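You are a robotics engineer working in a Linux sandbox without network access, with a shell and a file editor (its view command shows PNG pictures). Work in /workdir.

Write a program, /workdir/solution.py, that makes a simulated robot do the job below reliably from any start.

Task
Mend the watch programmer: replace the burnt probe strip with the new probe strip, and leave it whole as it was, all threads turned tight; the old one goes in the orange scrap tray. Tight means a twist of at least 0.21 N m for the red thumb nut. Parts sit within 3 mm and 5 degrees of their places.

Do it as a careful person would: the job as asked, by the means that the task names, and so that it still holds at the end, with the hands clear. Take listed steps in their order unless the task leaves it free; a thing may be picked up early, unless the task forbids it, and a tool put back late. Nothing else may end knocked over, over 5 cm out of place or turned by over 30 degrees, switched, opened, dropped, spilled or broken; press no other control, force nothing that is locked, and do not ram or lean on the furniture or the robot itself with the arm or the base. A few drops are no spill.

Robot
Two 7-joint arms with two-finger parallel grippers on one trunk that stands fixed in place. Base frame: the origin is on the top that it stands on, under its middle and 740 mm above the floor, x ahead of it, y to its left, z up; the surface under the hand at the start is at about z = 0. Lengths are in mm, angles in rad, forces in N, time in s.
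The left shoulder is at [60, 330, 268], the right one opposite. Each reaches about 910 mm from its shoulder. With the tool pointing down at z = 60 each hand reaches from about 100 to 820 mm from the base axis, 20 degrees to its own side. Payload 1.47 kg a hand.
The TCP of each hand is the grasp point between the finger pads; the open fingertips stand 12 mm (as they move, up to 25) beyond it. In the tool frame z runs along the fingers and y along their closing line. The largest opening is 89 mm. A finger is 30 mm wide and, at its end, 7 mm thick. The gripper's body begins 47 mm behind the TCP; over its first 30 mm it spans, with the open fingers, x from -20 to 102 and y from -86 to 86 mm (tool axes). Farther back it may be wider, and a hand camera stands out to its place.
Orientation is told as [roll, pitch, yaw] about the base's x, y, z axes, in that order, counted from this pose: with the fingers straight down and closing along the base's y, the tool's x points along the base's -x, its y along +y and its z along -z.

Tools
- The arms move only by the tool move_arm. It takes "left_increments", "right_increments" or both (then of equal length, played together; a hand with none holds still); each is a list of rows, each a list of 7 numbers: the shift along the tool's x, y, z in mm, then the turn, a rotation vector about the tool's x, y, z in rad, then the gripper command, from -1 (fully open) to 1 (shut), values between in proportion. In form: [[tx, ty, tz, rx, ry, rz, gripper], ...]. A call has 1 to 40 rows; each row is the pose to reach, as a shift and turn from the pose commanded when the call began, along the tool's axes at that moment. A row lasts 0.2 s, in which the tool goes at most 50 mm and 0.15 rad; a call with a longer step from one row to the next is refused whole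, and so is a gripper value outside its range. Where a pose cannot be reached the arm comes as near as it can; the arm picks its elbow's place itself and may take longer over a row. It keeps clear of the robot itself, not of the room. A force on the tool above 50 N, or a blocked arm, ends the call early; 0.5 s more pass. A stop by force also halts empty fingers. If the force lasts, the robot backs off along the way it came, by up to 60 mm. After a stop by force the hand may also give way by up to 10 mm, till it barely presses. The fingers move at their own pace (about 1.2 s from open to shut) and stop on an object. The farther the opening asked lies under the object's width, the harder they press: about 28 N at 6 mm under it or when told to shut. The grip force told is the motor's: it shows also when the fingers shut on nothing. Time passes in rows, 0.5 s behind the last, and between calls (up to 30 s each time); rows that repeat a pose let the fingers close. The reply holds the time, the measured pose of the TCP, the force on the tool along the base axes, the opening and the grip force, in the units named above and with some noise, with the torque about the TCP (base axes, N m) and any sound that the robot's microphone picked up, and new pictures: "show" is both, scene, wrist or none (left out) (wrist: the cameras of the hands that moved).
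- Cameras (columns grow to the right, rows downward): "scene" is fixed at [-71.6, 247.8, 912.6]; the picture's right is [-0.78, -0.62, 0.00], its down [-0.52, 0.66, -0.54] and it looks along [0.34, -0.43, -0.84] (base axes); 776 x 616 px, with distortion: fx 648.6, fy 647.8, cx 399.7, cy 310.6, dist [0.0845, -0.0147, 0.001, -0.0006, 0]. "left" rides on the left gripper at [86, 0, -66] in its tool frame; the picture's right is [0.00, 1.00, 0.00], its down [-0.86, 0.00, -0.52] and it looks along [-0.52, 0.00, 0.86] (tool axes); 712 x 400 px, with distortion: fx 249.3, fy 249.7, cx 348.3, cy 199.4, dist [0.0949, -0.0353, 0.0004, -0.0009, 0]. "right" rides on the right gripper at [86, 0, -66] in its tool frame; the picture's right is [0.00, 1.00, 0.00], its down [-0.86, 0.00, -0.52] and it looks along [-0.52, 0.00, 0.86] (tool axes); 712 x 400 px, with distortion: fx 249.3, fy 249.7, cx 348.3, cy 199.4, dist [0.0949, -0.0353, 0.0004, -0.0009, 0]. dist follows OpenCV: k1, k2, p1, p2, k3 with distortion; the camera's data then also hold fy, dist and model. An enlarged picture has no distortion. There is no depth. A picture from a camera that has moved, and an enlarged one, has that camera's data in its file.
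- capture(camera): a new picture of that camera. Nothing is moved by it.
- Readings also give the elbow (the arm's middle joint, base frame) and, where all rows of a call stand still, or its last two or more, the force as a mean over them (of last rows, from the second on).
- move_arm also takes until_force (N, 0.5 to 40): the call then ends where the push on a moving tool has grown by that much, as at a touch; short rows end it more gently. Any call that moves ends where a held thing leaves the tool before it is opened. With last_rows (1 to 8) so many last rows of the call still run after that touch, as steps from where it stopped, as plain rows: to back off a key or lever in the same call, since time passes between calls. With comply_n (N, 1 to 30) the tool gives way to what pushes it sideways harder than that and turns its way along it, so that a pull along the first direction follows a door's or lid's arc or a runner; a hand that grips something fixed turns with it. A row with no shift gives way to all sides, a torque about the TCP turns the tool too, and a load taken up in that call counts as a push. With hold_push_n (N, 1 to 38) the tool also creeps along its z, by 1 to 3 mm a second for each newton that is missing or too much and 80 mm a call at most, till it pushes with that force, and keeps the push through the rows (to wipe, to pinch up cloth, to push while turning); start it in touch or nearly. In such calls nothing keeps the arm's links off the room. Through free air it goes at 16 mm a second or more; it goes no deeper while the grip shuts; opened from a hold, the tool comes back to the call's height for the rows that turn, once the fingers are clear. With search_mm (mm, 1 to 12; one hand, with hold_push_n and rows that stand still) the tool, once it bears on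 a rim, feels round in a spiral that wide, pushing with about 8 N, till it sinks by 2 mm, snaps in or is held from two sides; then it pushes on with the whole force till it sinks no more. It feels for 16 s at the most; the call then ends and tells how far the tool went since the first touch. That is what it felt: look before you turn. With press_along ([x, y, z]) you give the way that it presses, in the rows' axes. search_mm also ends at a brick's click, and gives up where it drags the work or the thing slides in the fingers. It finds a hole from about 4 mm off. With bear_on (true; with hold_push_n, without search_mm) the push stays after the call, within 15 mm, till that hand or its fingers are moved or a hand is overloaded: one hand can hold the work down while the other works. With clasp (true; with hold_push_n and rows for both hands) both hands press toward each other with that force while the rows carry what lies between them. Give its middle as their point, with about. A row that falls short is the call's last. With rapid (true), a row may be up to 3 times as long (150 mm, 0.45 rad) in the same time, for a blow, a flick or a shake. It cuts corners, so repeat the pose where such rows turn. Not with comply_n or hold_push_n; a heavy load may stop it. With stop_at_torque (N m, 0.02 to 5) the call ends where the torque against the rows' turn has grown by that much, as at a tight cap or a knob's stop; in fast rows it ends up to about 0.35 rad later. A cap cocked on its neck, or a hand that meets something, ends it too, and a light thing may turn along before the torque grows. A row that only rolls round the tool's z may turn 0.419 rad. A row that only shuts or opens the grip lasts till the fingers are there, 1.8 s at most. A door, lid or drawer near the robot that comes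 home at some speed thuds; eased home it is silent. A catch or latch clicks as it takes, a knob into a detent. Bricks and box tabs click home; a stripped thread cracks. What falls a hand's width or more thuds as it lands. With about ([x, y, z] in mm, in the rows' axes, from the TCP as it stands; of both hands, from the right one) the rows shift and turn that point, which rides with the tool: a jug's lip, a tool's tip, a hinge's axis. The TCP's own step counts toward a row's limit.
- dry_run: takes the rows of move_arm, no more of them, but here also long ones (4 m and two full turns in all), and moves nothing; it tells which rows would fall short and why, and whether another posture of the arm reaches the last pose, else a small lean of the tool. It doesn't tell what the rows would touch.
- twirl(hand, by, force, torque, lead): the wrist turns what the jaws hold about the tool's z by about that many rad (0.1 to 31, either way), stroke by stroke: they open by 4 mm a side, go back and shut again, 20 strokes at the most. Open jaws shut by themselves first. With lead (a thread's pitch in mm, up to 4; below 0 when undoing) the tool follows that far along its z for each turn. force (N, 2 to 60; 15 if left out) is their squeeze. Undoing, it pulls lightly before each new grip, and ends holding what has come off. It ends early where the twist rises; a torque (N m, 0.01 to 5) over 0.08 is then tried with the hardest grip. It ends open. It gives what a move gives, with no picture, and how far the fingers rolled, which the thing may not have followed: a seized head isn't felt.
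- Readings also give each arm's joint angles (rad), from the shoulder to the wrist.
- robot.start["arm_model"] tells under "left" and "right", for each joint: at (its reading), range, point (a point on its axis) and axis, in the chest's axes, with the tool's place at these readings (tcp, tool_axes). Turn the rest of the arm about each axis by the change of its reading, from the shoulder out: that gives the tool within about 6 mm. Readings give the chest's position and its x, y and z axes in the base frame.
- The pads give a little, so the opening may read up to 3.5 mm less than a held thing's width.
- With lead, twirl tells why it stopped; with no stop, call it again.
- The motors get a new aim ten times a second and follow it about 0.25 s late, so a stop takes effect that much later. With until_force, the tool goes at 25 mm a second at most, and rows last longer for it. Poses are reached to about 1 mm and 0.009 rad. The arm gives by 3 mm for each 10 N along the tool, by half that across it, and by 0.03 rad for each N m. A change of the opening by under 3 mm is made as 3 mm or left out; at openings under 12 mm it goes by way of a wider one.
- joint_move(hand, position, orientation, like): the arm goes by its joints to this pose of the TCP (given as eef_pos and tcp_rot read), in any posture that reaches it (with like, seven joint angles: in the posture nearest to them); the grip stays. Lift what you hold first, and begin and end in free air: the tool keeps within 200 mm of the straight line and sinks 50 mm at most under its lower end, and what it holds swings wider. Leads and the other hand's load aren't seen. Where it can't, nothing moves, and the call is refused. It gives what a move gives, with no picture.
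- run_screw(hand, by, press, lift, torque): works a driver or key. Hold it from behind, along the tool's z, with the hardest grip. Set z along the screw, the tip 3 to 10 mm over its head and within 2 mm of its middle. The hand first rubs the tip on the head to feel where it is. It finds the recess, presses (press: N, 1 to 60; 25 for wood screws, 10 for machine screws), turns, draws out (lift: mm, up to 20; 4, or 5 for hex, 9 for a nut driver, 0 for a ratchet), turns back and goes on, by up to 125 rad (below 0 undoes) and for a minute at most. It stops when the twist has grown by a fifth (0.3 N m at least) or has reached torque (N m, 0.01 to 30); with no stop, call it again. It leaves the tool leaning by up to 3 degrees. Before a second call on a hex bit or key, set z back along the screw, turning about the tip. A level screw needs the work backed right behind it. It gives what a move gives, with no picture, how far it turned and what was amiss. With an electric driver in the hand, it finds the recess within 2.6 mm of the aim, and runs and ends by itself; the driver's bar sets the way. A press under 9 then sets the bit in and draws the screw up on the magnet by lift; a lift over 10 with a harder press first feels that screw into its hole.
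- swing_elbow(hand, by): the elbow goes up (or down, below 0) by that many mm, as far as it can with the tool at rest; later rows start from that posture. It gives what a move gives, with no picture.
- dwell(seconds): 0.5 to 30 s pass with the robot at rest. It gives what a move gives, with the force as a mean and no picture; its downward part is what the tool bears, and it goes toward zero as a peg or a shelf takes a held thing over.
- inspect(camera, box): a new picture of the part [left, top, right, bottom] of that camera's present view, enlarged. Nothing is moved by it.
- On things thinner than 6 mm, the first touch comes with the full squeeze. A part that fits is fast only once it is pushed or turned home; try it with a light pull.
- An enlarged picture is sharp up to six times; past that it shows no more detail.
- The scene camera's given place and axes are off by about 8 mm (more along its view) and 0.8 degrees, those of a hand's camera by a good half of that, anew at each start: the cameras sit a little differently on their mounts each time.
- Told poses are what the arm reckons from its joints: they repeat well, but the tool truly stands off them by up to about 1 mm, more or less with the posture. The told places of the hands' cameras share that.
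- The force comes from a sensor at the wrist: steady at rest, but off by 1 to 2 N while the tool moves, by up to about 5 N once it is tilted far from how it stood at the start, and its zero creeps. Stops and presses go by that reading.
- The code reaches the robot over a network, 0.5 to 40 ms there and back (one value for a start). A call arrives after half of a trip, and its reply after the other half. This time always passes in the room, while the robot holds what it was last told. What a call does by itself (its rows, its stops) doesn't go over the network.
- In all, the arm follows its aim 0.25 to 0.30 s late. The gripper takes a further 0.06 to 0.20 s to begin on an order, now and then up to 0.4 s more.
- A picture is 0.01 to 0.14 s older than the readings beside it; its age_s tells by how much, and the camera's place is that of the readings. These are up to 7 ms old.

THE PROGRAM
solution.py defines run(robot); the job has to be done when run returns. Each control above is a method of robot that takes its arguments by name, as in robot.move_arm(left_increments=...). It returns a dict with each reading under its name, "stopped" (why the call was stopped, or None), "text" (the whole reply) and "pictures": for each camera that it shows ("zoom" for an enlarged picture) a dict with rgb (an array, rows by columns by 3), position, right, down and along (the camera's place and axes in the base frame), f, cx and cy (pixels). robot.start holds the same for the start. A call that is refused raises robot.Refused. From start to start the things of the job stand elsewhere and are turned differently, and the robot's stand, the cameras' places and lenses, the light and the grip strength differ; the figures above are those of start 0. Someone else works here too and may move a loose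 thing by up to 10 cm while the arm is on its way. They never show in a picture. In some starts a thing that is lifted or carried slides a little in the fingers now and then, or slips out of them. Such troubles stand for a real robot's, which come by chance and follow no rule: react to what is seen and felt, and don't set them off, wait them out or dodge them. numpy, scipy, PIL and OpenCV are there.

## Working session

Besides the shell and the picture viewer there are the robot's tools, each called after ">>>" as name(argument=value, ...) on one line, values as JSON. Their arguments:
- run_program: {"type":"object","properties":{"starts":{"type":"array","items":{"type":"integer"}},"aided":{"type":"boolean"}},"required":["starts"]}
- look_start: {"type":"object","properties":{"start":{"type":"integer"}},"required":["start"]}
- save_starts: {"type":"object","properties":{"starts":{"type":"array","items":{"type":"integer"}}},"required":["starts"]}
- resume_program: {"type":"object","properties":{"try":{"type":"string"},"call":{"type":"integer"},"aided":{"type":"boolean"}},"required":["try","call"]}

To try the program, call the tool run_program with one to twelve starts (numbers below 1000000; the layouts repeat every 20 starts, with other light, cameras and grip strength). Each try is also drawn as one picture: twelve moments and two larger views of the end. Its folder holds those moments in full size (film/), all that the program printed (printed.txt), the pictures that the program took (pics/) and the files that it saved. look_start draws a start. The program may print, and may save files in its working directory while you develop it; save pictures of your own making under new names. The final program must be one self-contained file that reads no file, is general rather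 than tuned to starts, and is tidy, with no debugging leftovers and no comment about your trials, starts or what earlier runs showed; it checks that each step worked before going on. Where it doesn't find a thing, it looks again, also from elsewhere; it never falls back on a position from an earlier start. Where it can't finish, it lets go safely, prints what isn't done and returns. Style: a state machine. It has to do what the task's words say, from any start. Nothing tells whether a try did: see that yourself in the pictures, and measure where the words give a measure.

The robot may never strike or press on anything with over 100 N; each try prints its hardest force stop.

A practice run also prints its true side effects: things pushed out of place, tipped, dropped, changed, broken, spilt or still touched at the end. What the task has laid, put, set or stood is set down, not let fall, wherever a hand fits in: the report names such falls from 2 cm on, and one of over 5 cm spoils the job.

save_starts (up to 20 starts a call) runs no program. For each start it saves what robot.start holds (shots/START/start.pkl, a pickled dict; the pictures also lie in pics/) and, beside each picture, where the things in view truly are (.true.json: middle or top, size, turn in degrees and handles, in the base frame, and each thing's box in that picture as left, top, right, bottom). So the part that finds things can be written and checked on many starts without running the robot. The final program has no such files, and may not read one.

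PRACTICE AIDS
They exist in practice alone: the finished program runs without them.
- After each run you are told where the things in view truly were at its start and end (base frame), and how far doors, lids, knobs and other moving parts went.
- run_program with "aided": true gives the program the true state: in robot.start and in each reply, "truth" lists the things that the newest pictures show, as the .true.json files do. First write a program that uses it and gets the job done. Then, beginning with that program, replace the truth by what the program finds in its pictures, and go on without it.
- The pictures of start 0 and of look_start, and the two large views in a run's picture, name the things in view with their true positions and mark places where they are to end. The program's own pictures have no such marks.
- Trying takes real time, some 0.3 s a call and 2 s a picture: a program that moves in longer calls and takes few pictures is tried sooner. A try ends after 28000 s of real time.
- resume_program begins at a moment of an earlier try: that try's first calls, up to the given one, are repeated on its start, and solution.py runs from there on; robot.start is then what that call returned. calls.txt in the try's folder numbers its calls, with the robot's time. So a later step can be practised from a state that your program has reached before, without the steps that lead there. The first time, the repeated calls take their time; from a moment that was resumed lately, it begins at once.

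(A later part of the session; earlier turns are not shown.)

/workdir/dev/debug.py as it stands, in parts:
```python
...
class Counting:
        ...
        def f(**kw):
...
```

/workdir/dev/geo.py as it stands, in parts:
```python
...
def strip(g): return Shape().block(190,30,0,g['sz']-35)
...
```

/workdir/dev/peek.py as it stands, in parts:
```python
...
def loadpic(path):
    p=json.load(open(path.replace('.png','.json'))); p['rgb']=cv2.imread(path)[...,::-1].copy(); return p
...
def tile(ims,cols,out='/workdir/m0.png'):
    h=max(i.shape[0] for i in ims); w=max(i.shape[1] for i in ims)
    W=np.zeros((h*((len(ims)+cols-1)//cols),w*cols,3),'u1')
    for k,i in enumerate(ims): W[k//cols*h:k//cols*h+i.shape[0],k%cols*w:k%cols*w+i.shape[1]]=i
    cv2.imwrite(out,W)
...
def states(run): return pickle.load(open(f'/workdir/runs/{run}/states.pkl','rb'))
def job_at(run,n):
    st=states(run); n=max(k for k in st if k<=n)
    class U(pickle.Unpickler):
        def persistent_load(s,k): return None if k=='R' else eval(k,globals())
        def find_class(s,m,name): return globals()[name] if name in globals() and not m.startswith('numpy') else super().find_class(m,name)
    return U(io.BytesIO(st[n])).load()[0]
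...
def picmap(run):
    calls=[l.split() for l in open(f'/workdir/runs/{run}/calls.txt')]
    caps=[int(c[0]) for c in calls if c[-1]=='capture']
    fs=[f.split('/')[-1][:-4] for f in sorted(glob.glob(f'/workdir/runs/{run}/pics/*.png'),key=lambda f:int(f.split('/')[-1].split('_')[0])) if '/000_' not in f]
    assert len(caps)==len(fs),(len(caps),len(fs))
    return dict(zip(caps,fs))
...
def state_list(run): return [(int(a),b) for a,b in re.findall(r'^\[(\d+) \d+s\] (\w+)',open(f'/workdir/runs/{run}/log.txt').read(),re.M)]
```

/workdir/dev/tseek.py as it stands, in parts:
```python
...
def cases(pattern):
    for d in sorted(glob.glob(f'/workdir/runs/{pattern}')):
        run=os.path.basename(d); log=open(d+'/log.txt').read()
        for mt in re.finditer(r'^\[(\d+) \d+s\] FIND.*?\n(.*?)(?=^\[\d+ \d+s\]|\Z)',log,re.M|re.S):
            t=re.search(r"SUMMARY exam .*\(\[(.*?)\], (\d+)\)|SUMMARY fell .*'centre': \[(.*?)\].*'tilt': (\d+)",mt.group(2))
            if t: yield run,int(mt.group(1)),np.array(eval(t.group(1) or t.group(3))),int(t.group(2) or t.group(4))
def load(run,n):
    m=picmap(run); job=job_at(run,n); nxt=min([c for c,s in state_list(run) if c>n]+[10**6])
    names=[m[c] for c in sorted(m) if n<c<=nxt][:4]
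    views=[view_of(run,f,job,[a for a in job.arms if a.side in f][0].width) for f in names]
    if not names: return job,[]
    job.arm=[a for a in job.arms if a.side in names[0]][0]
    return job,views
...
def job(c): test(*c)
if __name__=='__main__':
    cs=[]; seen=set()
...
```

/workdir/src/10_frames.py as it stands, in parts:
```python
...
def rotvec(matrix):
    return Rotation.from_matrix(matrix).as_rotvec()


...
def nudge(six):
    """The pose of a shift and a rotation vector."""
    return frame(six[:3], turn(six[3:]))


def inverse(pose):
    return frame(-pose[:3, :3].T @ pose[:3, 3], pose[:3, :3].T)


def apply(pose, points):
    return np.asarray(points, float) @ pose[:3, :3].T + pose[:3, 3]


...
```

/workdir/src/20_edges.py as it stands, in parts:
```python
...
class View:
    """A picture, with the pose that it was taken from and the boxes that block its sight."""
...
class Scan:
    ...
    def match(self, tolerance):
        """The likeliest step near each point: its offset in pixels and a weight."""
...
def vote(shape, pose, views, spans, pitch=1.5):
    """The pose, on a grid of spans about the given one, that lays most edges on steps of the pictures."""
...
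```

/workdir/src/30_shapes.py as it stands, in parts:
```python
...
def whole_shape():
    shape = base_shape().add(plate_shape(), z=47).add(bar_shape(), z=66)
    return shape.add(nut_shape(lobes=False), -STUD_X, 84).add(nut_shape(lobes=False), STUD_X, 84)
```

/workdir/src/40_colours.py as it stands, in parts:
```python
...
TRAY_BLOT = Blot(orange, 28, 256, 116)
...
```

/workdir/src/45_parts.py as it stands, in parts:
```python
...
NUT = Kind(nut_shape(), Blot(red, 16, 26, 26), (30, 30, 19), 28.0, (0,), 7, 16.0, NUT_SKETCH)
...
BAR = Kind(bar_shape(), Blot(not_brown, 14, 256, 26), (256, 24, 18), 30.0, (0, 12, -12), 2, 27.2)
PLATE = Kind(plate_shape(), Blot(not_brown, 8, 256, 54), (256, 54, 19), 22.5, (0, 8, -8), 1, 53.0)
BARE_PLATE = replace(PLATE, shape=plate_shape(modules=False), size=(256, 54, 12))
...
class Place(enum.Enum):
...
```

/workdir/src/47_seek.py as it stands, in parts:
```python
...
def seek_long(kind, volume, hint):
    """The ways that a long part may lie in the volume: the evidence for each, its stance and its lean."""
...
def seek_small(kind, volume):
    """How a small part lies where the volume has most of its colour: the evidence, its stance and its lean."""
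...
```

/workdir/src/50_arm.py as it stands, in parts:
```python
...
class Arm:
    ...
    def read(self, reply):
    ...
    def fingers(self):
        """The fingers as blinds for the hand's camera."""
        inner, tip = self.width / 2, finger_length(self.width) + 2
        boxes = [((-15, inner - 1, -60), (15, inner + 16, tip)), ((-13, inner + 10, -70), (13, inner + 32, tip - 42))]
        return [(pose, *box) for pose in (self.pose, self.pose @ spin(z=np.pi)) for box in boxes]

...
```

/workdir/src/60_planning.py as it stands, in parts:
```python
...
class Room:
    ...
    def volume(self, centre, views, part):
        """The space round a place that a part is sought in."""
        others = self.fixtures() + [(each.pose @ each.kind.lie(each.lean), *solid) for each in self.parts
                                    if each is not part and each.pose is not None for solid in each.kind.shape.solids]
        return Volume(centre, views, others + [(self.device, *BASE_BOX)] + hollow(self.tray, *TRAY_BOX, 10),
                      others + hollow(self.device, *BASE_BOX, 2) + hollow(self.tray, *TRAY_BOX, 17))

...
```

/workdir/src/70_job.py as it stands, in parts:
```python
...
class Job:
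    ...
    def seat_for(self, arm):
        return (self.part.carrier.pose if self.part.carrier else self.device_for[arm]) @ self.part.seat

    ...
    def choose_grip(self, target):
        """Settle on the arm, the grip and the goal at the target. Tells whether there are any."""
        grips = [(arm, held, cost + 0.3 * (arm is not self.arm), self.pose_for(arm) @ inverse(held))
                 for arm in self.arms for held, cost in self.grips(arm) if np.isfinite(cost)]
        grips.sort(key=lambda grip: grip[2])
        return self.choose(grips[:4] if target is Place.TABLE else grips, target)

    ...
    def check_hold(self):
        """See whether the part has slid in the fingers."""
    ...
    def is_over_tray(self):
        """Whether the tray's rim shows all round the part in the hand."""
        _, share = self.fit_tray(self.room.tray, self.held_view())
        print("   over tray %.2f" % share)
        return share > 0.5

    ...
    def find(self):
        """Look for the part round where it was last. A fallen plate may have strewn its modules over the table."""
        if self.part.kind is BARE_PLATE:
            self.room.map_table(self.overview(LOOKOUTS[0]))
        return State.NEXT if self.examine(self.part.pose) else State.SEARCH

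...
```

```bash
cd /workdir && free -m; cat /sys/fs/cgroup/memory.max /sys/fs/cgroup/memory.peak /sys/fs/cgroup/memory.events 2>&1; dmesg 2>/dev/null | tail -5; df -h /workdir /tmp; du -sh runs; cat runs/038_start21/printed.txt | head; ls -la --time-style=full-iso runs/038_start2[18]/ | head -30
```

```text
               total        used        free      shared  buff/cache   available
Mem:            3984         338        2472          13        1416        3646
Swap:              0           0           0
cat: /sys/fs/cgroup/memory.max: No such file or directory
cat: /sys/fs/cgroup/memory.peak: No such file or directory
cat: /sys/fs/cgroup/memory.events: No such file or directory
Filesystem      Size  Used Avail Use% Mounted on
/dev/vda        252G   16G   66G  20% /
/dev/vda        252G   16G   66G  20% /
15G	runs
runs/038_start21/:
total 1468
drwxr-xr-x   4 agent agent    4096 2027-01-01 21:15:55.483298407 +0000 .
drwxr-xr-x 119 agent agent    4096 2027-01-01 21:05:09.491271160 +0000 ..
-rw-r--r--   1 agent agent    5955 1970-01-01 00:00:00.000000000 +0000 calls.txt
drwxr-xr-x   2 agent agent    4096 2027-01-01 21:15:55.343298401 +0000 film
-rw-r--r--   1 agent agent 1350739 1970-01-01 00:00:00.000000000 +0000 film.png
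-rw-r--r--   1 agent agent    7927 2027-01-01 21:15:13.699296645 +0000 log.txt
drwxr-xr-x   2 agent agent    4096 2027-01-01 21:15:31.366752065 +0000 pics
-rw-r--r--   1 agent agent       0 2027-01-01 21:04:48.179270261 +0000 printed.txt
-rw-r--r--   1 agent agent  117592 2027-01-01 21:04:47.736994696 +0000 solution.py

runs/038_start28/:
total 1468
drwxr-xr-x   4 agent agent    4096 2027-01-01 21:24:17.855319596 +0000 .
drwxr-xr-x 119 agent agent    4096 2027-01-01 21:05:09.491271160 +0000 ..
-rw-r--r--   1 agent agent    9953 1970-01-01 00:00:00.000000000 +0000 calls.txt
drwxr-xr-x   2 agent agent    4096 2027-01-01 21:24:17.643319587 +0000 film
-rw-r--r--   1 agent agent 1328922 1970-01-01 00:00:00.000000000 +0000 film.png
-rw-r--r--   1 agent agent   13844 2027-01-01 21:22:04.439313969 +0000 log.txt
drwxr-xr-x   2 agent agent   12288 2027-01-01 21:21:59.949562611 +0000 pics
-rw-r--r--   1 agent agent       0 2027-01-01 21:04:29.887269490 +0000 printed.txt
-rw-r--r--   1 agent agent  117592 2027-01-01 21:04:29.518154185 +0000 solution.py
```

```bash
cd /workdir && sed -n '/UNSCREW/,$p' runs/038_start31/log.txt | head -60 | cut -c1-190; echo; sed -n '/Setback/,$p' runs/038_start28/log.txt | head -30; grep -B32 "Setback" runs/038_start28/log.txt
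```

```text
[53 98s] UNSCREW  
   turns 0.40:-0.05:1 3.19:-0.03:1 3.59:0.01:1 3.59:-0.02:1 3.59:-0.03:2 3.59:-0.03:0 3.59:-0.03:0 3.59:0.00:1 3.59:-0.03:1 3.59:-0.02:0 3.59:-0.03:3 3.59:0.00:0
[77 177s] LIFT  
   fit 0.98 [-0.   0.1  0.2] [   0   -1 -101] at [226.6  28.  106.2]
   share 0.98 of 1.00
   hold d [-0.   0.1  0.2] [0 0 0] | true-est [ 0.4  0.3 -0.4] span 19 est tilt 2
[79 178s] CARRY  
   !! 81 stopped in row 1 (left hand): the held thing left the tool; the commanded pose is now the measured one
Setback in CARRY: it slipped out of the left hand
[81 187s] RECOVER  
[83 190s] FIND  
   way 963 0.8 [122.59  94.     2.  ] -153 0.0 1.6
[91 204s] SIGHT left thumb nut left tool [0. 0.] roll 1.3 -> TABLE [160. 120.] -90 roll 2.2
[92 214s] PICK_UP  
[99 222s] LIFT  
   hold d [0. 0. 0.] [0 0 0] | true-est [ 3.3 -1.4 -4.5] span 40 est tilt 2
[100 223s] CARRY  
   hold d [0. 0. 0.] [0 0 0] | true-est [ 3.1 -1.1 -4.7] span 40 est tilt 3
[101 226s] LOWER  
   down [ 0.4 -1.  -0.2] [-0.1  0.2  0.4] [-0.03  0.    0.  ]
[105 232s] RELEASE  
[107 235s] FIND  
   way 927 0.8 [161.5 118.    0.5] -87 0.0 1.6
[116 257s] SIGHT left thumb nut left tool [4. 0.] roll -0.4 -> TABLE [112. 136.] -45 roll 0.5
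[117 271s] PICK_UP  
[124 278s] LIFT  
   hold d [0. 0. 0.] [0 0 0] | true-est [ 4.5 -0.1 -2.3] span 39 est tilt 1394
[125 279s] CARRY  
   !! 126 stopped in row 34 (left hand): the arm was blocked; the commanded pose is now the measured one
Setback in CARRY: stopped in row 34 (left hand): the arm was blocked; the commanded pose is now the measured one
[126 287s] RECOVER  
[126 287s] LIFT  
   hold d [0. 0. 0.] [0 0 0] | true-est [ 4.9 -0.6 -2.6] span 35 est tilt 269
[127 287s] CARRY  
   !! 128 stopped in row 16 (left hand): the arm was blocked (hand on something outside); the commanded pose is now the measured one
Setback in CARRY: stopped in row 16 (left hand): the arm was blocked (hand on something outside); the commanded pose is now the measured one
[128 291s] RECOVER  
[128 291s] LIFT  
   hold d [0. 0. 0.] [0 0 0] | true-est [ 4.2 -0.2 -2.9] span 34 est tilt 258
[129 292s] CARRY  
   !! 130 stopped in row 17 (left hand): the arm was blocked (hand on something outside); the commanded pose is now the measured one
Setback in CARRY: stopped in row 17 (left hand): the arm was blocked (hand on something outside); the commanded pose is now the measured one
[130 296s] RECOVER  
[130 296s] LIFT  
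   hold d [0. 0. 0.] [0 0 0] | true-est [ 4.9 -0.4 -3. ] span 33 est tilt 183
[131 296s] CARRY  
   !! 132 stopped in row 16 (left hand): the arm was blocked; the commanded pose is now the measured one
Setback in CARRY: stopped in row 16 (left hand): the arm was blocked; the commanded pose is now the measured one
[132 300s] RECOVER  
[132 300s] LIFT  
   hold d [0. 0. 0.] [0 0 0] | true-est [ 4.5 -0.7 -2.7] span 34 est tilt 242
[133 301s] CARRY  
   !! 134 stopped in row 16 (left hand): the arm was blocked; the commanded pose is now the measured one
Setback in CARRY: stopped in row 16 (left hand): the arm was blocked; the commanded pose is now the measured one
[134 305s] RECOVER  
[134 305s] LIFT  
   hold d [0. 0. 0.] [0 0 0] | true-est [ 4.8 -0.2 -2.6] span 34 est tilt 220
[135 305s] CARRY  
   !! 136 stopped in row 16 (left hand): the arm was blocked; the commanded pose is now the measured one
Setback in CARRY: stopped in row 16 (left hand): the arm was blocked; the commanded pose is now the measured one

Setback in ENTER: the clamp bar doesn't go in
[335 559s] RECOVER  
[335 559s] LIFT  
   share 0.65 of 0.50
   hold d [-0.5  0.1 -0.6] [0 4 1] | true-est [12.1  0.2  1.8] span 23 est tilt 8
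[337 561s] CARRY  
   share 0.81 of 0.50
   hold d [ 0.1  0.1 -2.1] [ 0 25  3] | true-est [11.5  0.7  0. ] span 27 est tilt 33
[339 565s] LOWER  
   down [0.7 0.8 1.4] [-0.6 -0.5 -0.9] [ 0.07 -0.09 -0.01]
[343 572s] RELEASE  
[345 575s] VERIFY  
   fit 0.67 [0.9 0.6 0. ] [ 0  0 -1] at [352.6 311.1   0. ]
[346 575s] SIGHT clamp bar left tool [ 0. -0.] roll -1.5 -> SEAT [280.  -5.] -90 roll -0.6
   fit 0.76 [ 8.6 -0.   0. ] [0 0 0] at [352.6 302.5   0. ]
[348 577s] GRASP  
   fit 0.78 [0.5 0.2 0. ] [0 0 0] at [352.8 302.    0. ]
   fit 0.50 [0. 0. 0.] [ 0  0 -2] at [353.  302.5   0. ]
   seen 0.50 [-0.    0.01  0.2 ]
[357 584s] LIFT  
   share 0.50 of 0.50
   hold d [-0.  0. -0.] [0 2 0] | true-est [0.5 0.3 0.1] span 18 est tilt 10
[359 586s] CARRY  
   share 0.49 of 0.50
   hold d [0.  0.1 0.2] [ 0 -2  1] | true-est [ 0.4 -0.  -0.1] span 19 est tilt 8
[361 590s] ENTER  
   probe (0, 0) [ 0.6  0.2 15.1] [-0.6 -0.4 -0.8] [ 0.07 -0.08 -0.01]
[365 597s] CENTRE  
   centre [-0.67  0.06] 2.004644542501044
   neck -6.8
   fit 0.78 [ 0.1 -0.4  0. ] [ 0  0 -1] at [365.9 312.3   0. ]
   fit 0.50 [ 0.  -0.1  0. ] [0 0 0] at [365.4 312.3   0. ]
   seen 0.50 [-0.    0.01  0.03]
[283 505s] LIFT  
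   share 0.50 of 0.50
   hold d [-0.   0.  -0.1] [ 0  2 -1] | true-est [ 0.9 -0.3  0.5] span 18 est tilt 7
[285 506s] CARRY  
   fit 0.50 [-9.  -0.1  1.4] [  0 -24  -1] at [279.8   4.  106.5]
   share 0.50 of 0.50
   hold d [-9.  -0.1  1.5] [  0 -24  -1] | true-est [10.2 -0.1  1.5] span 19 est tilt 18
[287 511s] ENTER  
   probe (0, 0) [-0.3  0.  29.1] [-0.5 -0.6  0.1] [-0.02 -0.1   0.01]
   share 0.46 of 0.50
   hold d [ 0.  -0.   0.9] [  0 -19  -2] | true-est [10.1 -0.5  3.1] span 21 est tilt 17
   probe (1, 0) [-0.2 -0.8 31.1] [-0.5 -0.2  0.3] [-0.03 -0.09  0.  ]
   share 0.48 of 0.50
   hold d [-0.  -0.1 -0.5] [  0 -14  -2] | true-est [10.2 -0.2  3.2] span 26 est tilt 9
   probe (-1, 0) [-0.5  0.4 32.4] [-0.5 -0.6  0.3] [-0.08 -0.1   0.01]
   share 0.48 of 0.50
   hold d [-0.   0.1 -0.9] [0 0 1] | true-est [10.8 -0.4  3. ] span 25 est tilt 5
   probe (0, 1) [ 0.8  0.5 31.2] [-0.3 -0.9  0.6] [-0.09 -0.09  0.02]
   share 0.47 of 0.50
   hold d [ 0.  -0.2  0.7] [  0 -18  -4] | true-est [10.7 -0.2  3.1] span 24 est tilt 19
   probe (0, -1) [ 0.2  0.  32.8] [-0.6 -0.3  0. ] [-0.01 -0.1   0.  ]
   share 0.49 of 0.50
   hold d [-0.   0.3 -1.4] [0 8 5] | true-est [10.3  0.2  2. ] span 27 est tilt 8
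   probe (2, 0) [ 0.3 -0.6 29.6] [-0.6 -0.1  0.5] [-0.05 -0.1   0.01]
   share 0.54 of 0.50
   hold d [-0.5 -0.1  0.6] [  0 -13  -2] | true-est [11.1 -0.2  2.7] span 21 est tilt 14
   probe (-2, 0) [ 0.  -0.9 30.3] [-0.6 -0.6  0.1] [-0.02 -0.1  -0.01]
   share 0.73 of 0.50
   hold d [-0.5  0.   0.4] [ 0 -9  0] | true-est [11.7  0.1  2.9] span 23 est tilt 11
Setback in ENTER: the clamp bar doesn't go in
```

```bash
cd /workdir && cat > /tmp/t.py <<'EOF'
exec(open('/workdir/dev/peek.py').read())
run='038_start28'; m=picmap(run)
print([(c,m[c]) for c in m if 274<c<292])
ims=[cv2.imread(f'runs/{run}/pics/{m[c]}.png') for c in m if 276<c<288][-4:]
tile(ims,2)
EOF
python3 /tmp/t.py
```

```text
[(280, '321_left'), (283, '324_left'), (285, '326_left'), (287, '328_left')]
```

View /workdir/m0.png

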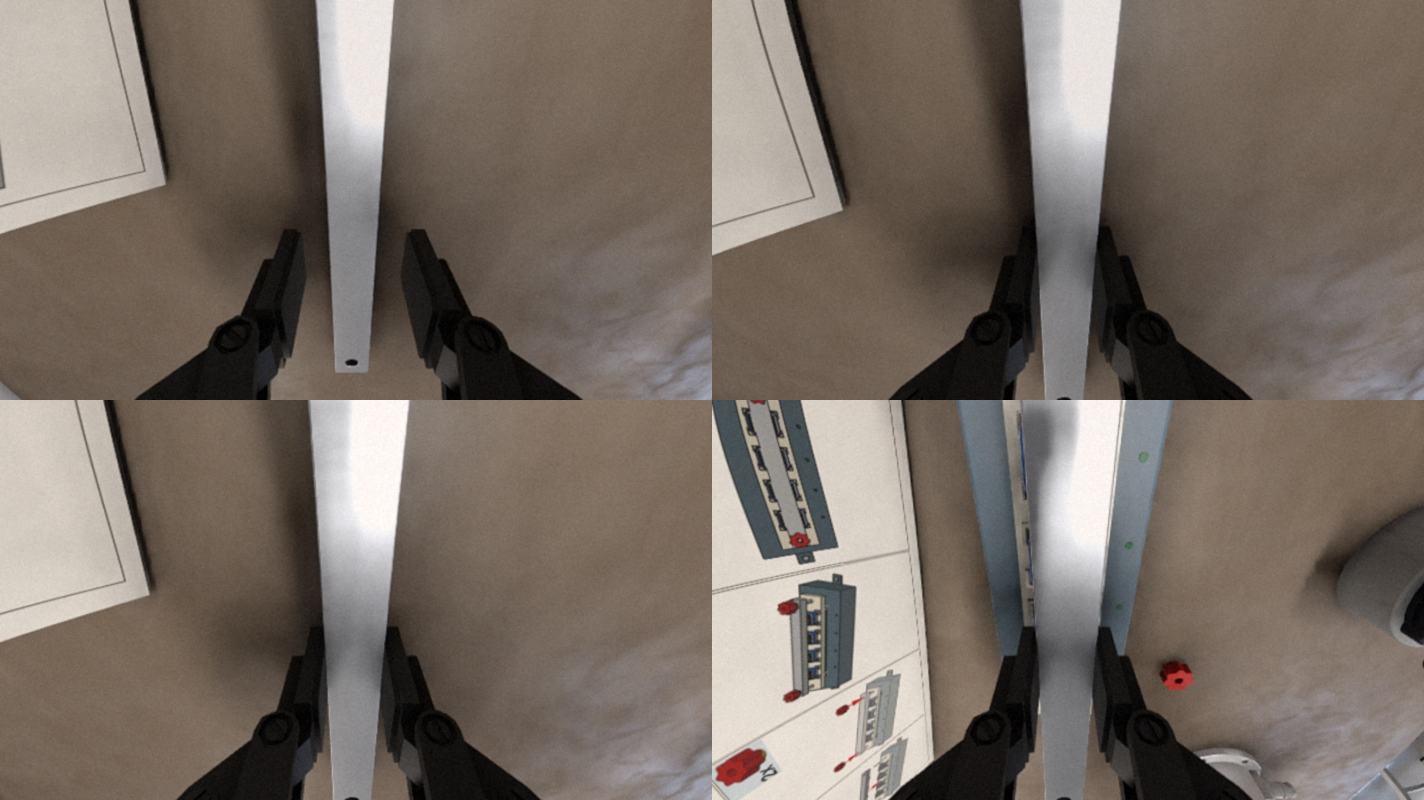

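View /workdir/runs/038_start31/film.png

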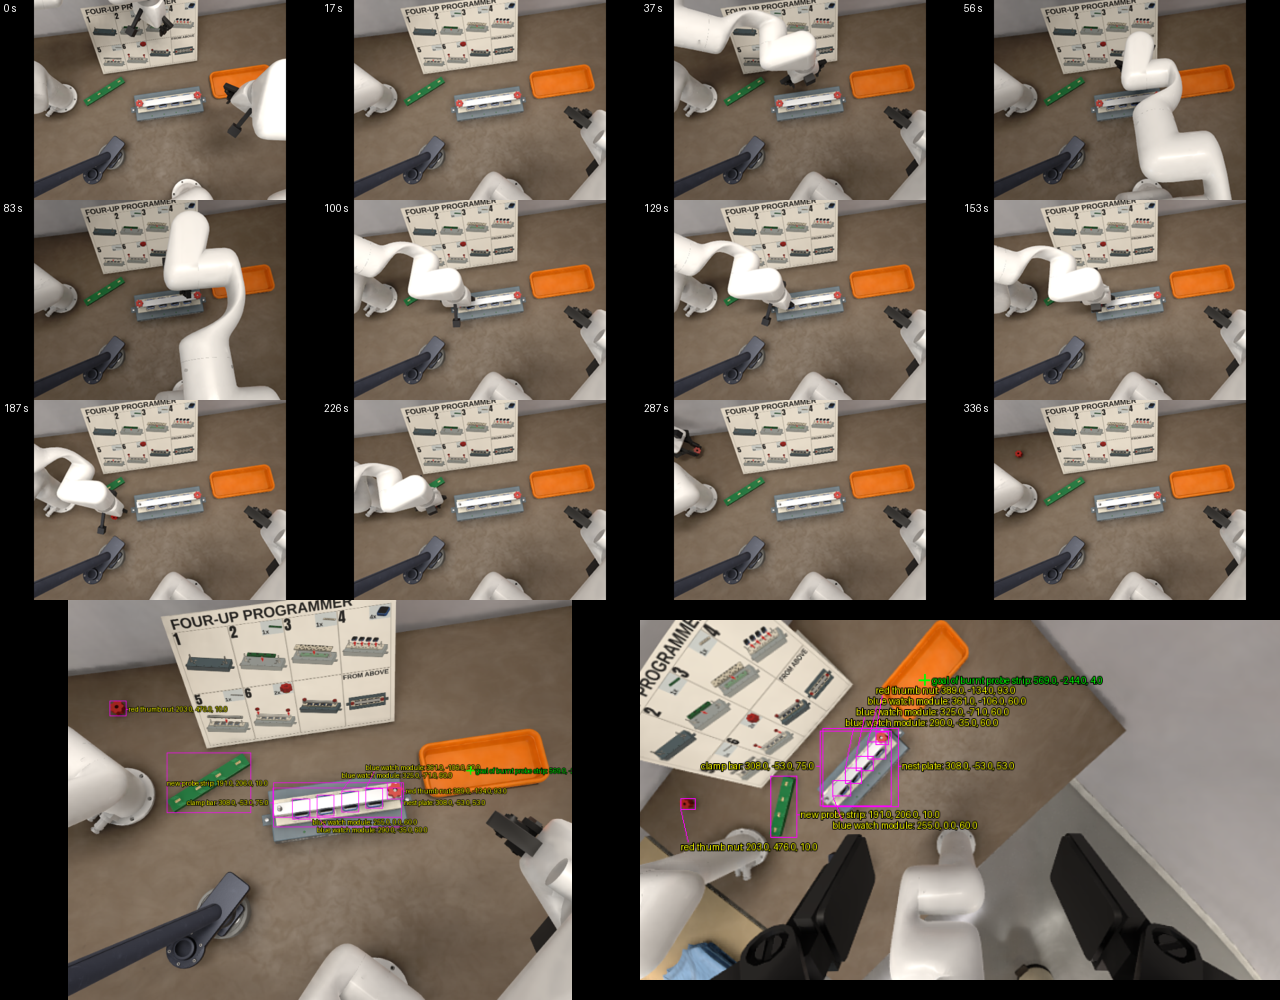

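```bash
cd /workdir && cat > /tmp/t.py <<'EOF'
import re,glob,numpy as np
for d in sorted(glob.glob('/workdir/runs/03[2-8]_*')):
    try: L=open(d+'/log.txt').read().split('\n')
    except: continue
    part=None; prev=None; st=None; seen=None
    for l in L:
        m=re.match(r'\[(\d+) \d+s\] (\w+) (.*)',l)
        if m:
            st=m.group(2); n=m.group(1)
            if st=='SIGHT': part=m.group(3)[:14]; prev=None; seen=None
        m=re.match(r'   seen ([\d.]+)',l)
        if m: seen=m.group(1)
        m=re.match(r'   hold d \[(.*?)\] \[(.*?)\] \| true-est \[(.*?)\] span (\d+)',l)
        if m and seen:
            d3,r3,e=(np.array(m.group(k).split(),float) for k in (1,2,3))
            move=d3*(1,-1,-1)+e-(prev if prev is not None else e); prev=e
            if st in('LIFT','CARRY') and (np.abs(move).max()>2.2 or np.abs(d3).max()>2.2 or np.abs(r3).max()>60): print(d[-11:],n,st,part,seen,'est',d3,r3,'err',e,'span',m.group(4))
EOF
python3 /tmp/t.py | cut -c1-170 | tail -50; grep -h -A6 "SIGHT clamp" runs/038*/log.txt | grep seen | cut -c1-12 | sort | uniq -c | tr '\n' ' '
```

```text
/032_start3 296 CARRY clamp bar righ 0.41 est [ 0.  -0.1 -2.7] [ 0.  0. -1.] err [-0.1 -0.7 -0.8] span 21
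033_start13 192 CARRY burnt probe st 0.92 est [ 1.6 -0.1 -0.1] [0. 1. 3.] err [ 3.   0.4 -1.7] span 20
033_start19 214 LIFT new probe stri 0.93 est [-3.6  0.   0.1] [ 0. 49.  3.] err [-3.1  0.1  0.5] span 20
033_start19 216 CARRY new probe stri 0.93 est [ 1.9 -0.  -0.1] [  0. -22.   1.] err [-0.5 -0.1 -0.2] span 29
/033_start2 192 CARRY burnt probe st 0.84 est [ 0.  -0.1 -4.5] [ 0. -4.  0.] err [ 2.1  0.4 -0.9] span 21
/033_start2 221 CARRY new probe stri 0.98 est [-0.   0.3 -3. ] [ 0. 44.  3.] err [ 1.7 -0.1 -0.8] span 29
/033_start9 246 CARRY nest plate rig 0.92 est [-0.8 -0.   0. ] [0. 0. 0.] err [-0.4  0.7 -0.4] span 12
/035_start3 271 CARRY burnt probe st 0.92 est [ 0.1  0.2 -4.1] [0. 5. 1.] err [ 0.6  0.  -0.5] span 21
/035_start3 295 CARRY new probe stri 0.78 est [-6.6 -0.3 -3.9] [ 0. 82. -1.] err [ 6.8 -0.2 -3.9] span 20
/035_start3 415 LIFT clamp bar righ 0.61 est [-8.7 -0.  -0.2] [ 0. -2.  0.] err [-7.8 -0.3  0. ] span 18
/035_start4 146 LIFT clamp bar left 0.84 est [ 3.8 -0.  -8. ] [ 0.  3. -6.] err [-3.3 -1.3  0.2] span 18
/035_start4 148 CARRY clamp bar left 0.84 est [-2.8  0.  -1. ] [ 0.  2. -3.] err [-0.2 -0.5 -0.6] span 21
/035_start4 195 CARRY burnt probe st 0.94 est [ 1.6 -0.1 -0.2] [ 0.  7. -2.] err [ 1.8  0.1 -0.5] span 20
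037_start21 129 CARRY right thumb nu 1.00 est [-0. -0. -0.] [0. 0. 0.] err [ 0.5 -1.5  0.6] span 19
038_start21 129 CARRY right thumb nu 0.99 est [ 0.2 -0.   0.1] [0. 0. 0.] err [ 0.1 -1.4  0.2] span 19
038_start22 195 CARRY burnt probe st 0.91 est [2.  0.1 0.4] [ 0. 18.  5.] err [ 3.6 -0.2  0.1] span 20
038_start22 221 CARRY new probe stri 0.91 est [ 3.   0.1 -2.9] [ 0. 20.  1.] err [ 2.5 -0.3 -2.8] span 20
038_start23 174 CARRY nest plate rig 0.92 est [ 0.2  0.  -3. ] [ 0. -4. -4.] err [ 0.9  0.3 -0.3] span 12
038_start27 236 CARRY burnt probe st 0.92 est [ 2.3  0.1 -0. ] [ 0. 14.  4.] err [ 3.5  0.2 -0.9] span 21
038_start28 199 CARRY burnt probe st 0.91 est [ 3.6 -0.  -3.5] [ 0.  3. -1.] err [ 3.5 -1.1 -1.1] span 21
038_start28 285 CARRY clamp bar left 0.50 est [-9.  -0.1  1.5] [  0. -24.  -1.] err [10.2 -0.1  1.5] span 19
038_start29 199 CARRY burnt probe st 0.77 est [ 3.2  0.1 -0.6] [ 0. 12.  2.] err [ 4.5 -0.7 -1.1] span 21
038_start32 223 LIFT new probe stri 0.89 est [ 0.   0.  -2.9] [ 0.  0. -1.] err [ 0.   0.5 -0.2] span 20
      3    seen 0.49      14    seen 0.50       1    seen 0.73       1    seen 0.77       1    seen 0.91       1    seen 0.92       1    seen 0.93 
```

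```bash
cd /workdir && cat > /tmp/t2.py <<'EOF'
import resource, tracemalloc
exec(open('/workdir/dev/tseek.py').read().split("if __name__")[0])
print('base',resource.getrusage(0).ru_maxrss/1e3)
tracemalloc.start()
def peak(name,f):
    tracemalloc.reset_peak(); t=time.time(); r=f(); print(name,'peak MB %.0f'%(tracemalloc.get_traced_memory()[1]/1e6),'%.1fs'%(time.time()-t)); return r
job,views=load('038_start27',[c for c,s in state_list('038_start27') if s=='FIND'][0])
room=job.room; part=job.part; print(part.name)
vol=peak('volume',lambda:room.volume(part.pose,views,part))
peak('long',lambda:list(seek_long(part.kind,vol,job.seat_for(job.arm))))
peak('small',lambda:list(seek_small(NUT,vol)))
peak('table',lambda:job.choose_grip(Place.TABLE))
peak('vote',lambda:vote(whole_shape(), room.device, views[:1], (27, 27, 21, 0, 0, 0.05), pitch=3))
peak('blot',lambda:TRAY_BLOT.find(views,room.chart))
print(resource.getrusage(0).ru_maxrss/1e3)
import os; print(os.path.getsize('/workdir/runs/038_start27/states.pkl')/1e6)
EOF
OMP_NUM_THREADS=1 python3 /tmp/t2.py
```

```text
base 85.636Traceback (most recent call last):
  File "/tmp/t2.py", line 7, in <module>
    job,views=load('038_start27',[c for c,s in state_list('038_start27') if s=='FIND'][0])
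              ~~~~^^^^^^^^^^^^^^^^^^^^^^^^^^^^^^^^^^^^^^^^^^^^^^^^^^^^^^^^^^^^^^^^^^^^^^^^
  File "<string>", line 13, in load
IndexError: list index out of range
```

```bash
cd /workdir && grep -n "FIND\|SEARCH" runs/038_start27/log.txt; ls runs/038_start27/pics | sed -n '20,60p' | tr '\n' ' '; sed -n '/LIFT/,$p' runs/038_start27/log.txt | grep -A28 "Setback" | cut -c1-150 | head -50;  grep -A22 "SIGHT new" runs/038_start22/log.txt | cut -c1-150
```

```text
98:[173 367s] FIND  
025_left.png 027_left.json 027_left.png 030_left.json 030_left.png 036_right.json 036_right.png 039_right.json 039_right.png 041_right.json 041_right.png 044_right.json 044_right.png 046_right.json 046_right.png 049_right.json 049_right.png 056_left.json 056_left.png 063_left.json 063_left.png 066_left.json 066_left.png 101_left.json 101_left.png 104_left.json 104_left.png 111_left.json 111_left.png 117_right.json 117_right.png 121_right.json 121_right.png 125_right.json 125_right.png 156_right.json 156_right.png 160_right.json 160_right.png 167_right.json 167_right.png Setback in LIFT: it slipped out of the right hand
[171 364s] RECOVER  
[173 367s] FIND  
   fit 0.69 [ 1.6 -0.3  0.8] [ 5  3 -2] at [ 279.4 -156.8   47.8]
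   fit 0.46 [ 0.2  0.2 -0.2] [ 19 -16  -1] at [ 279.4 -156.    47.2]
   fit 0.38 [0.3 0.  0.6] [10  7  4] at [ 281.1 -155.9   63.9]
   fit 0.41 [-1.2  0.5 -3.2] [20  9  5] at [ 278.6 -154.6   48.3]
   fit 0.35 [-0.1  0.  -0.1] [17  6  2] at [ 279.9 -127.3   60.9]
   fit 0.42 [-0.1  0.1  0. ] [ -3 -13  -3] at [ 281.  -156.    54.3]
   fit 0.36 [-1.5  0.3 -0.6] [-2  7 -2] at [ 281.7 -176.    68.7]
   fit 0.69 [ 0.5 -0.3  1.1] [-4 10 -1] at [ 279.4 -156.8   47.8]
   fit 0.62 [ 0.1  0.2 -1. ] [ -6 -14   1] at [ 279.3 -156.    55.7]
   fit 0.49 [-0.  -0.  -0.8] [-37   2  -8] at [ 318.4 -156.1   22.9]
   fit 0.49 [-0.5 -0.4 -1.5] [33 -4 12] at [ 302.2 -164.1   20.7]
   fit 0.38 [-1.3  0.2  0.3] [ 9 -3  7] at [ 308.6 -146.    25.6]
   fit 0.35 [-0.4  0.5  0.3] [-3  1 -2] at [ 301.1 -140.8   25.8]
   fit 0.34 [ 0.4 -0.3  0.1] [14 -3  9] at [ 316.3 -117.7   35.1]
   fit 0.39 [ 2.5 -1.1  0.4] [45  3 -3] at [ 297.9 -152.8   31.5]
   fit 0.31 [ 2.3  1.1 -1.2] [-35  14  15] at [ 443.8 -180.   -20.3]
   fit 0.33 [-3.6 -1.3 -0.1] [ 16 -14 -12] at [ 429.2 -216.1  -20.5]
   fit 0.23 [ 0.2  0.  -0. ] [-9  8  6] at [268.9  52.7 -20.3]
   fit 0.24 [-0.2 -1.2  0.7] [  9 -14 -12] at [237.2  55.6 -18.5]
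   way 172 1.0 [ 279.36 -156.76   47.83] -90 0.01 0
   way 167 1.0 [ 279.35 -156.82   47.77] 90 0.01 0
   way 48 0.8 [ 279.38 -156.03   43.68] 90 0.01 3.1
   off [[-111.4, -0.1, 1.2], [114.6, -0.5, 0.4]]
[193 395s] COUNT  
   fit 0.64 [ 1.4 -0.5  0. ] [ 0  0 -3] at [ 279.1 -156.6   47. ]
   fit 0.73 [-0.6 -0.8  1. ] [13 -3  9] at [278.5 -80.9  56. ]
[205 399s] SIGHT new probe strip left tool [-30.   0.] roll 0.3 -> SEAT [380.  95.] 90 roll -0.9
   fit 0.89 [ 7.7 -0.5  0. ] [0 0 7] at [200.6 242.    0. ]
[210 408s] GRASP  
   fit 0.85 [-0.1  0.3 -0. ] [ 0  0 -1] at [200.6 241.7  -0. ]
   fit 0.87 [-0.  -0.1 -0. ] [ 0  0 -6] at [200.6 242.4  -0. ]
   seen 0.91 [-0.02 -0.01 -0.26]
[219 417s] LIFT  
   share 0.87 of 0.91
   hold d [ 0. -0.  0.] [ 0 -1  0] | true-est [ 0.6 -0.1  0.5] span 19 est tilt 8
[221 418s] CARRY  
   fit 0.83 [ 3.   0.1 -2.9] [ 0 20  1] at [380.7  99.3  47.9]
   share 0.83 of 0.91
   hold d [ 3.   0.1 -2.9] [ 0 20  1] | true-est [ 2.5 -0.3 -2.8] span 20 est tilt 17
[223 422s] ENTER  
   probe (0, 0) [0.8 0.5 3.3] [0.5 2.7 1.8] [-0.15  0.1  -0.04]
   fit 0.82 [-3.1 -0.  -0.4] [ 0 10 -1] at [379.3  92.8  42.6]
   share 0.82 of 0.91
   hold d [-3.1 -0.  -0.4] [ 0 10 -1] | true-est [-0.2  0.3 -3.1] span 22 est tilt 10
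   probe (1, 0) [ 0.7  0.2 -1. ] [ 0.5 -0.9  0.1] [-0.02  0.03  0.03]
[233 434s] LOWER  
   down [ 0.8 -0.2 -1.1] [0.1 0.  1.2] [-0.1   0.   -0.01]
   share 0.84 of 0.91
   hold d [-0.3  0.1  0.5] [0 4 1] | true-est [-0.4  0.2 -2.7] span 24 est tilt 5
```

```bash
cd /workdir && grep -A14 "COUNT" runs/038_start27/log.txt | cut -c1-120; cat > dev/thold.py <<'EOF'
"""Offline test of check_hold against the truth in the logs."""
exec(open('/workdir/dev/peek.py').read())
import os, contextlib, time
def cases(pattern):
    for d in sorted(glob.glob(f'/workdir/runs/{pattern}')):
        run=os.path.basename(d)
        if not os.path.exists(d+'/states.pkl'): continue
        log=open(d+'/log.txt').read(); m=None; sl=state_list(run)
        for mt in re.finditer(r'^\[(\d+) \d+s\] (LIFT|CARRY).*?\n(.*?)(?=^\[(\d+) \d+s\]|\Z)',log,re.M|re.S):
            h=re.findall(r'hold d \[(.*?)\] \[(.*?)\] \| true-est \[(.*?)\] span (\d+)',mt.group(3))
            if len(h)!=1 or 'share' not in mt.group(3) or 'Setback' in mt.group(3) or 'tray' in mt.group(3).replace('over tray',''): continue
            m=m or picmap(run); n=int(mt.group(1)); caps=[c for c in m if n<c<=int(mt.group(4))]
            if caps: yield run,n,mt.group(2),m[caps[0]],*(np.array(x.split(),float) for x in h[0][:3])
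def prep(case):
    run,n,st,pic,d,r,e=case
    job=job_at(run,n); arm=job.arm
    if job.part.kind is NUT or not job.clarity: return None
    v=View(loadpic(f'/workdir/runs/{run}/pics/{pic}.png'),arm.camera); arm.pose=v.told@inverse(arm.mount); v.blinds=arm.fingers()
    arm.look=lambda: v
    mid=(0,0,{BAR:9,PLATE:5.7,BARE_PLATE:5.7}.get(job.part.kind,10))
    true=apply(job.held@nudge(np.r_[d,r/1000]),mid)+e
    return job,v,mid,true
def test(case):
    p=prep(case)
    if not p: return
    job,v,mid,true=p; h0=job.held.copy(); msg=''
    with contextlib.redirect_stdout(io.StringIO()) as o:
        try: job.check_hold()
        except Setback as s: msg=str(s)
    return case[:3],job.part.name[:9],true-apply(h0,mid),true-apply(job.held,mid),case[-1],1000*rotvec((inverse(h0)@job.held)[:3,:3])[1],o.getvalue().strip(),msg
if __name__=='__main__':
    import multiprocessing as mp; cv2.setNumThreads(1)
    cs=[c for a in sys.argv[1:] for c in cases(a)]
    with mp.Pool(2) as p: R=[r for r in p.map(test,cs,4) if r]
    for r in R:
        if np.abs(r[3]).max()>2 or np.abs(r[4]).max()>2.5 or r[-1] or np.abs(r[2]).max()>2.5: print(*r[0],r[1],'moved',r[2].round(1),'err',r[3].round(1),'old',r[4],'pitch %.0f'%r[5],r[6][-12:],r[7])
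    for name in sorted({r[1] for r in R}):
        print(name,sum(r[1]==name for r in R),'rms new',np.sqrt(np.mean([r[3]**2 for r in R if r[1]==name],0)),'old',np.sqrt(np.mean([r[4]**2 for r in R if r[1]==name],0)))
EOF
time OMP_NUM_THREADS=1 python3 dev/thold.py '033_*' '035_*' '037_*' '038_*'
```

```text
[193 395s] COUNT  
   fit 0.64 [ 1.4 -0.5  0. ] [ 0  0 -3] at [ 279.1 -156.6   47. ]
   fit 0.73 [-0.6 -0.8  1. ] [13 -3  9] at [278.5 -80.9  56. ]
   nest 0.73 [-0.64 -0.77  0.98] [ 0.01 -0.    0.01]
   fit 0.78 [-0.5 -0.1  1. ] [26 15 11] at [ 279.1 -131.1   56. ]
   nest 0.78 [-0.46 -0.07  1.04] [0.03 0.01 0.01]
   fit 0.77 [-0.5 -0.4  0.8] [30 14  8] at [ 278.7 -181.    55.8]
   nest 0.77 [-0.51 -0.37  0.85] [0.03 0.01 0.01]
   fit 0.79 [-0.7 -0.4  0.8] [11  7 -7] at [ 278.6 -230.8   55.8]
   nest 0.79 [-0.71 -0.45  0.82] [ 0.01  0.01 -0.01]
[202 447s] SIGHT nest plate right tool [0. 0.] roll 0.9 -> TABLE [ 128. -104.] -90 roll 0.3
   fit 0.89 [ 0.8 -0.6  0. ] [ 0  0 -2] at [ 279.1 -156.    47. ]
   off [[-112.2, -0.4, 0.0], [113.8, -0.9, -0.0]]
[204 452s] GRASP  
   fit 0.87 [ 0.  -0.1  0. ] [0 0 0] at [ 279. -156.   47.]
033_start19 214 LIFT new probe moved [0.  0.1 0.4] err [ 0.1  0.1 -0. ] old [-3.1  0.1  0.5] pitch 7 0.83 of 0.93 
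035_start3 295 CARRY new probe moved [1.  0.1 0. ] err [ 6.8 -0.2 -3.9] old [ 6.8 -0.2 -3.9] pitch 82 0.79 of 0.78 
035_start3 378 LIFT nest plat moved [ 2.  -0.3  0.1] err [ 2.  -0.3  0. ] old [ 2.  -0.3  0. ] pitch -1 0.85 of 0.88 
035_start3 415 LIFT clamp bar moved [ 0.9 -0.3  0.2] err [-7.8 -0.3  0. ] old [-7.8 -0.3  0. ] pitch -2 0.63 of 0.61 
035_start3 417 CARRY clamp bar moved [-7.5 -0.7 -0.6] err [-7.6 -0.6 -1.2] old [-7.6 -0.6 -1.2] pitch -7 0.47 of 0.61 
035_start3 464 LIFT clamp bar moved [-7.8  0.5 -1.4] err [-7.9  0.5 -1.4] old [-7.9  0.5 -1.4] pitch -9 0.47 of 0.61 
035_start3 466 CARRY clamp bar moved [-7.4  0.1  0.1] err [-7.1 -0.   0. ] old [-7.1 -0.   0. ] pitch 4 0.69 of 0.61 
035_start4 146 LIFT clamp bar moved [ 0.5 -1.3  8.2] err [-3.3 -1.3  0.2] old [-3.3 -1.3  0.2] pitch 3 0.75 of 0.84 
035_start4 148 CARRY clamp bar moved [-3.  -0.5  0.4] err [-0.1 -0.5 -0.6] old [-0.2 -0.5 -0.6] pitch 2 0.69 of 0.84 
037_start21 173 LIFT nest plat moved [2.2 1.  0.4] err [2.2 1.  0.3] old [2.2 1.  0.3] pitch 2 0.95 of 0.91 
038_start22 195 CARRY burnt pro moved [ 1.4 -0.1 -0.3] err [ 3.6 -0.2  0.1] old [ 3.6 -0.2  0.1] pitch 18 0.94 of 0.91 
038_start22 221 CARRY new probe moved [-0.7 -0.2  0.1] err [ 2.5 -0.3 -2.8] old [ 2.5 -0.3 -2.8] pitch 20 0.83 of 0.91 
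038_start23 174 CARRY nest plat moved [0.7 0.3 2.7] err [ 0.9  0.3 -0.3] old [ 0.9  0.3 -0.3] pitch -4 0.89 of 0.92 
038_start27 236 CARRY burnt pro moved [ 1.1  0.3 -0.9] err [ 3.5  0.2 -0.9] old [ 3.5  0.2 -0.9] pitch 14 0.88 of 0.92 
038_start29 199 CARRY burnt pro moved [ 1.2 -0.6 -0.5] err [ 4.5 -0.7 -1.1] old [ 4.5 -0.7 -1.1] pitch 12 0.77 of 0.77 
038_start32 223 LIFT new probe moved [-0.   0.5  2.7] err [-0.   0.5 -0.2] old [ 0.   0.5 -0.2] pitch 0 0.92 of 0.89 
burnt pro 35 rms new [1.47 0.62 0.71] old [1.53 0.61 0.77]
clamp bar 102 rms new [1.7  0.48 0.72] old [1.7  0.48 0.71]
nest plat 94 rms new [0.86 0.52 0.4 ] old [0.86 0.51 0.4 ]
new probe 46 rms new [1.35 0.43 0.84] old [1.5  0.43 0.85]
real	0m47.798s
user	0m13.337s
sys	1m2.158s
```

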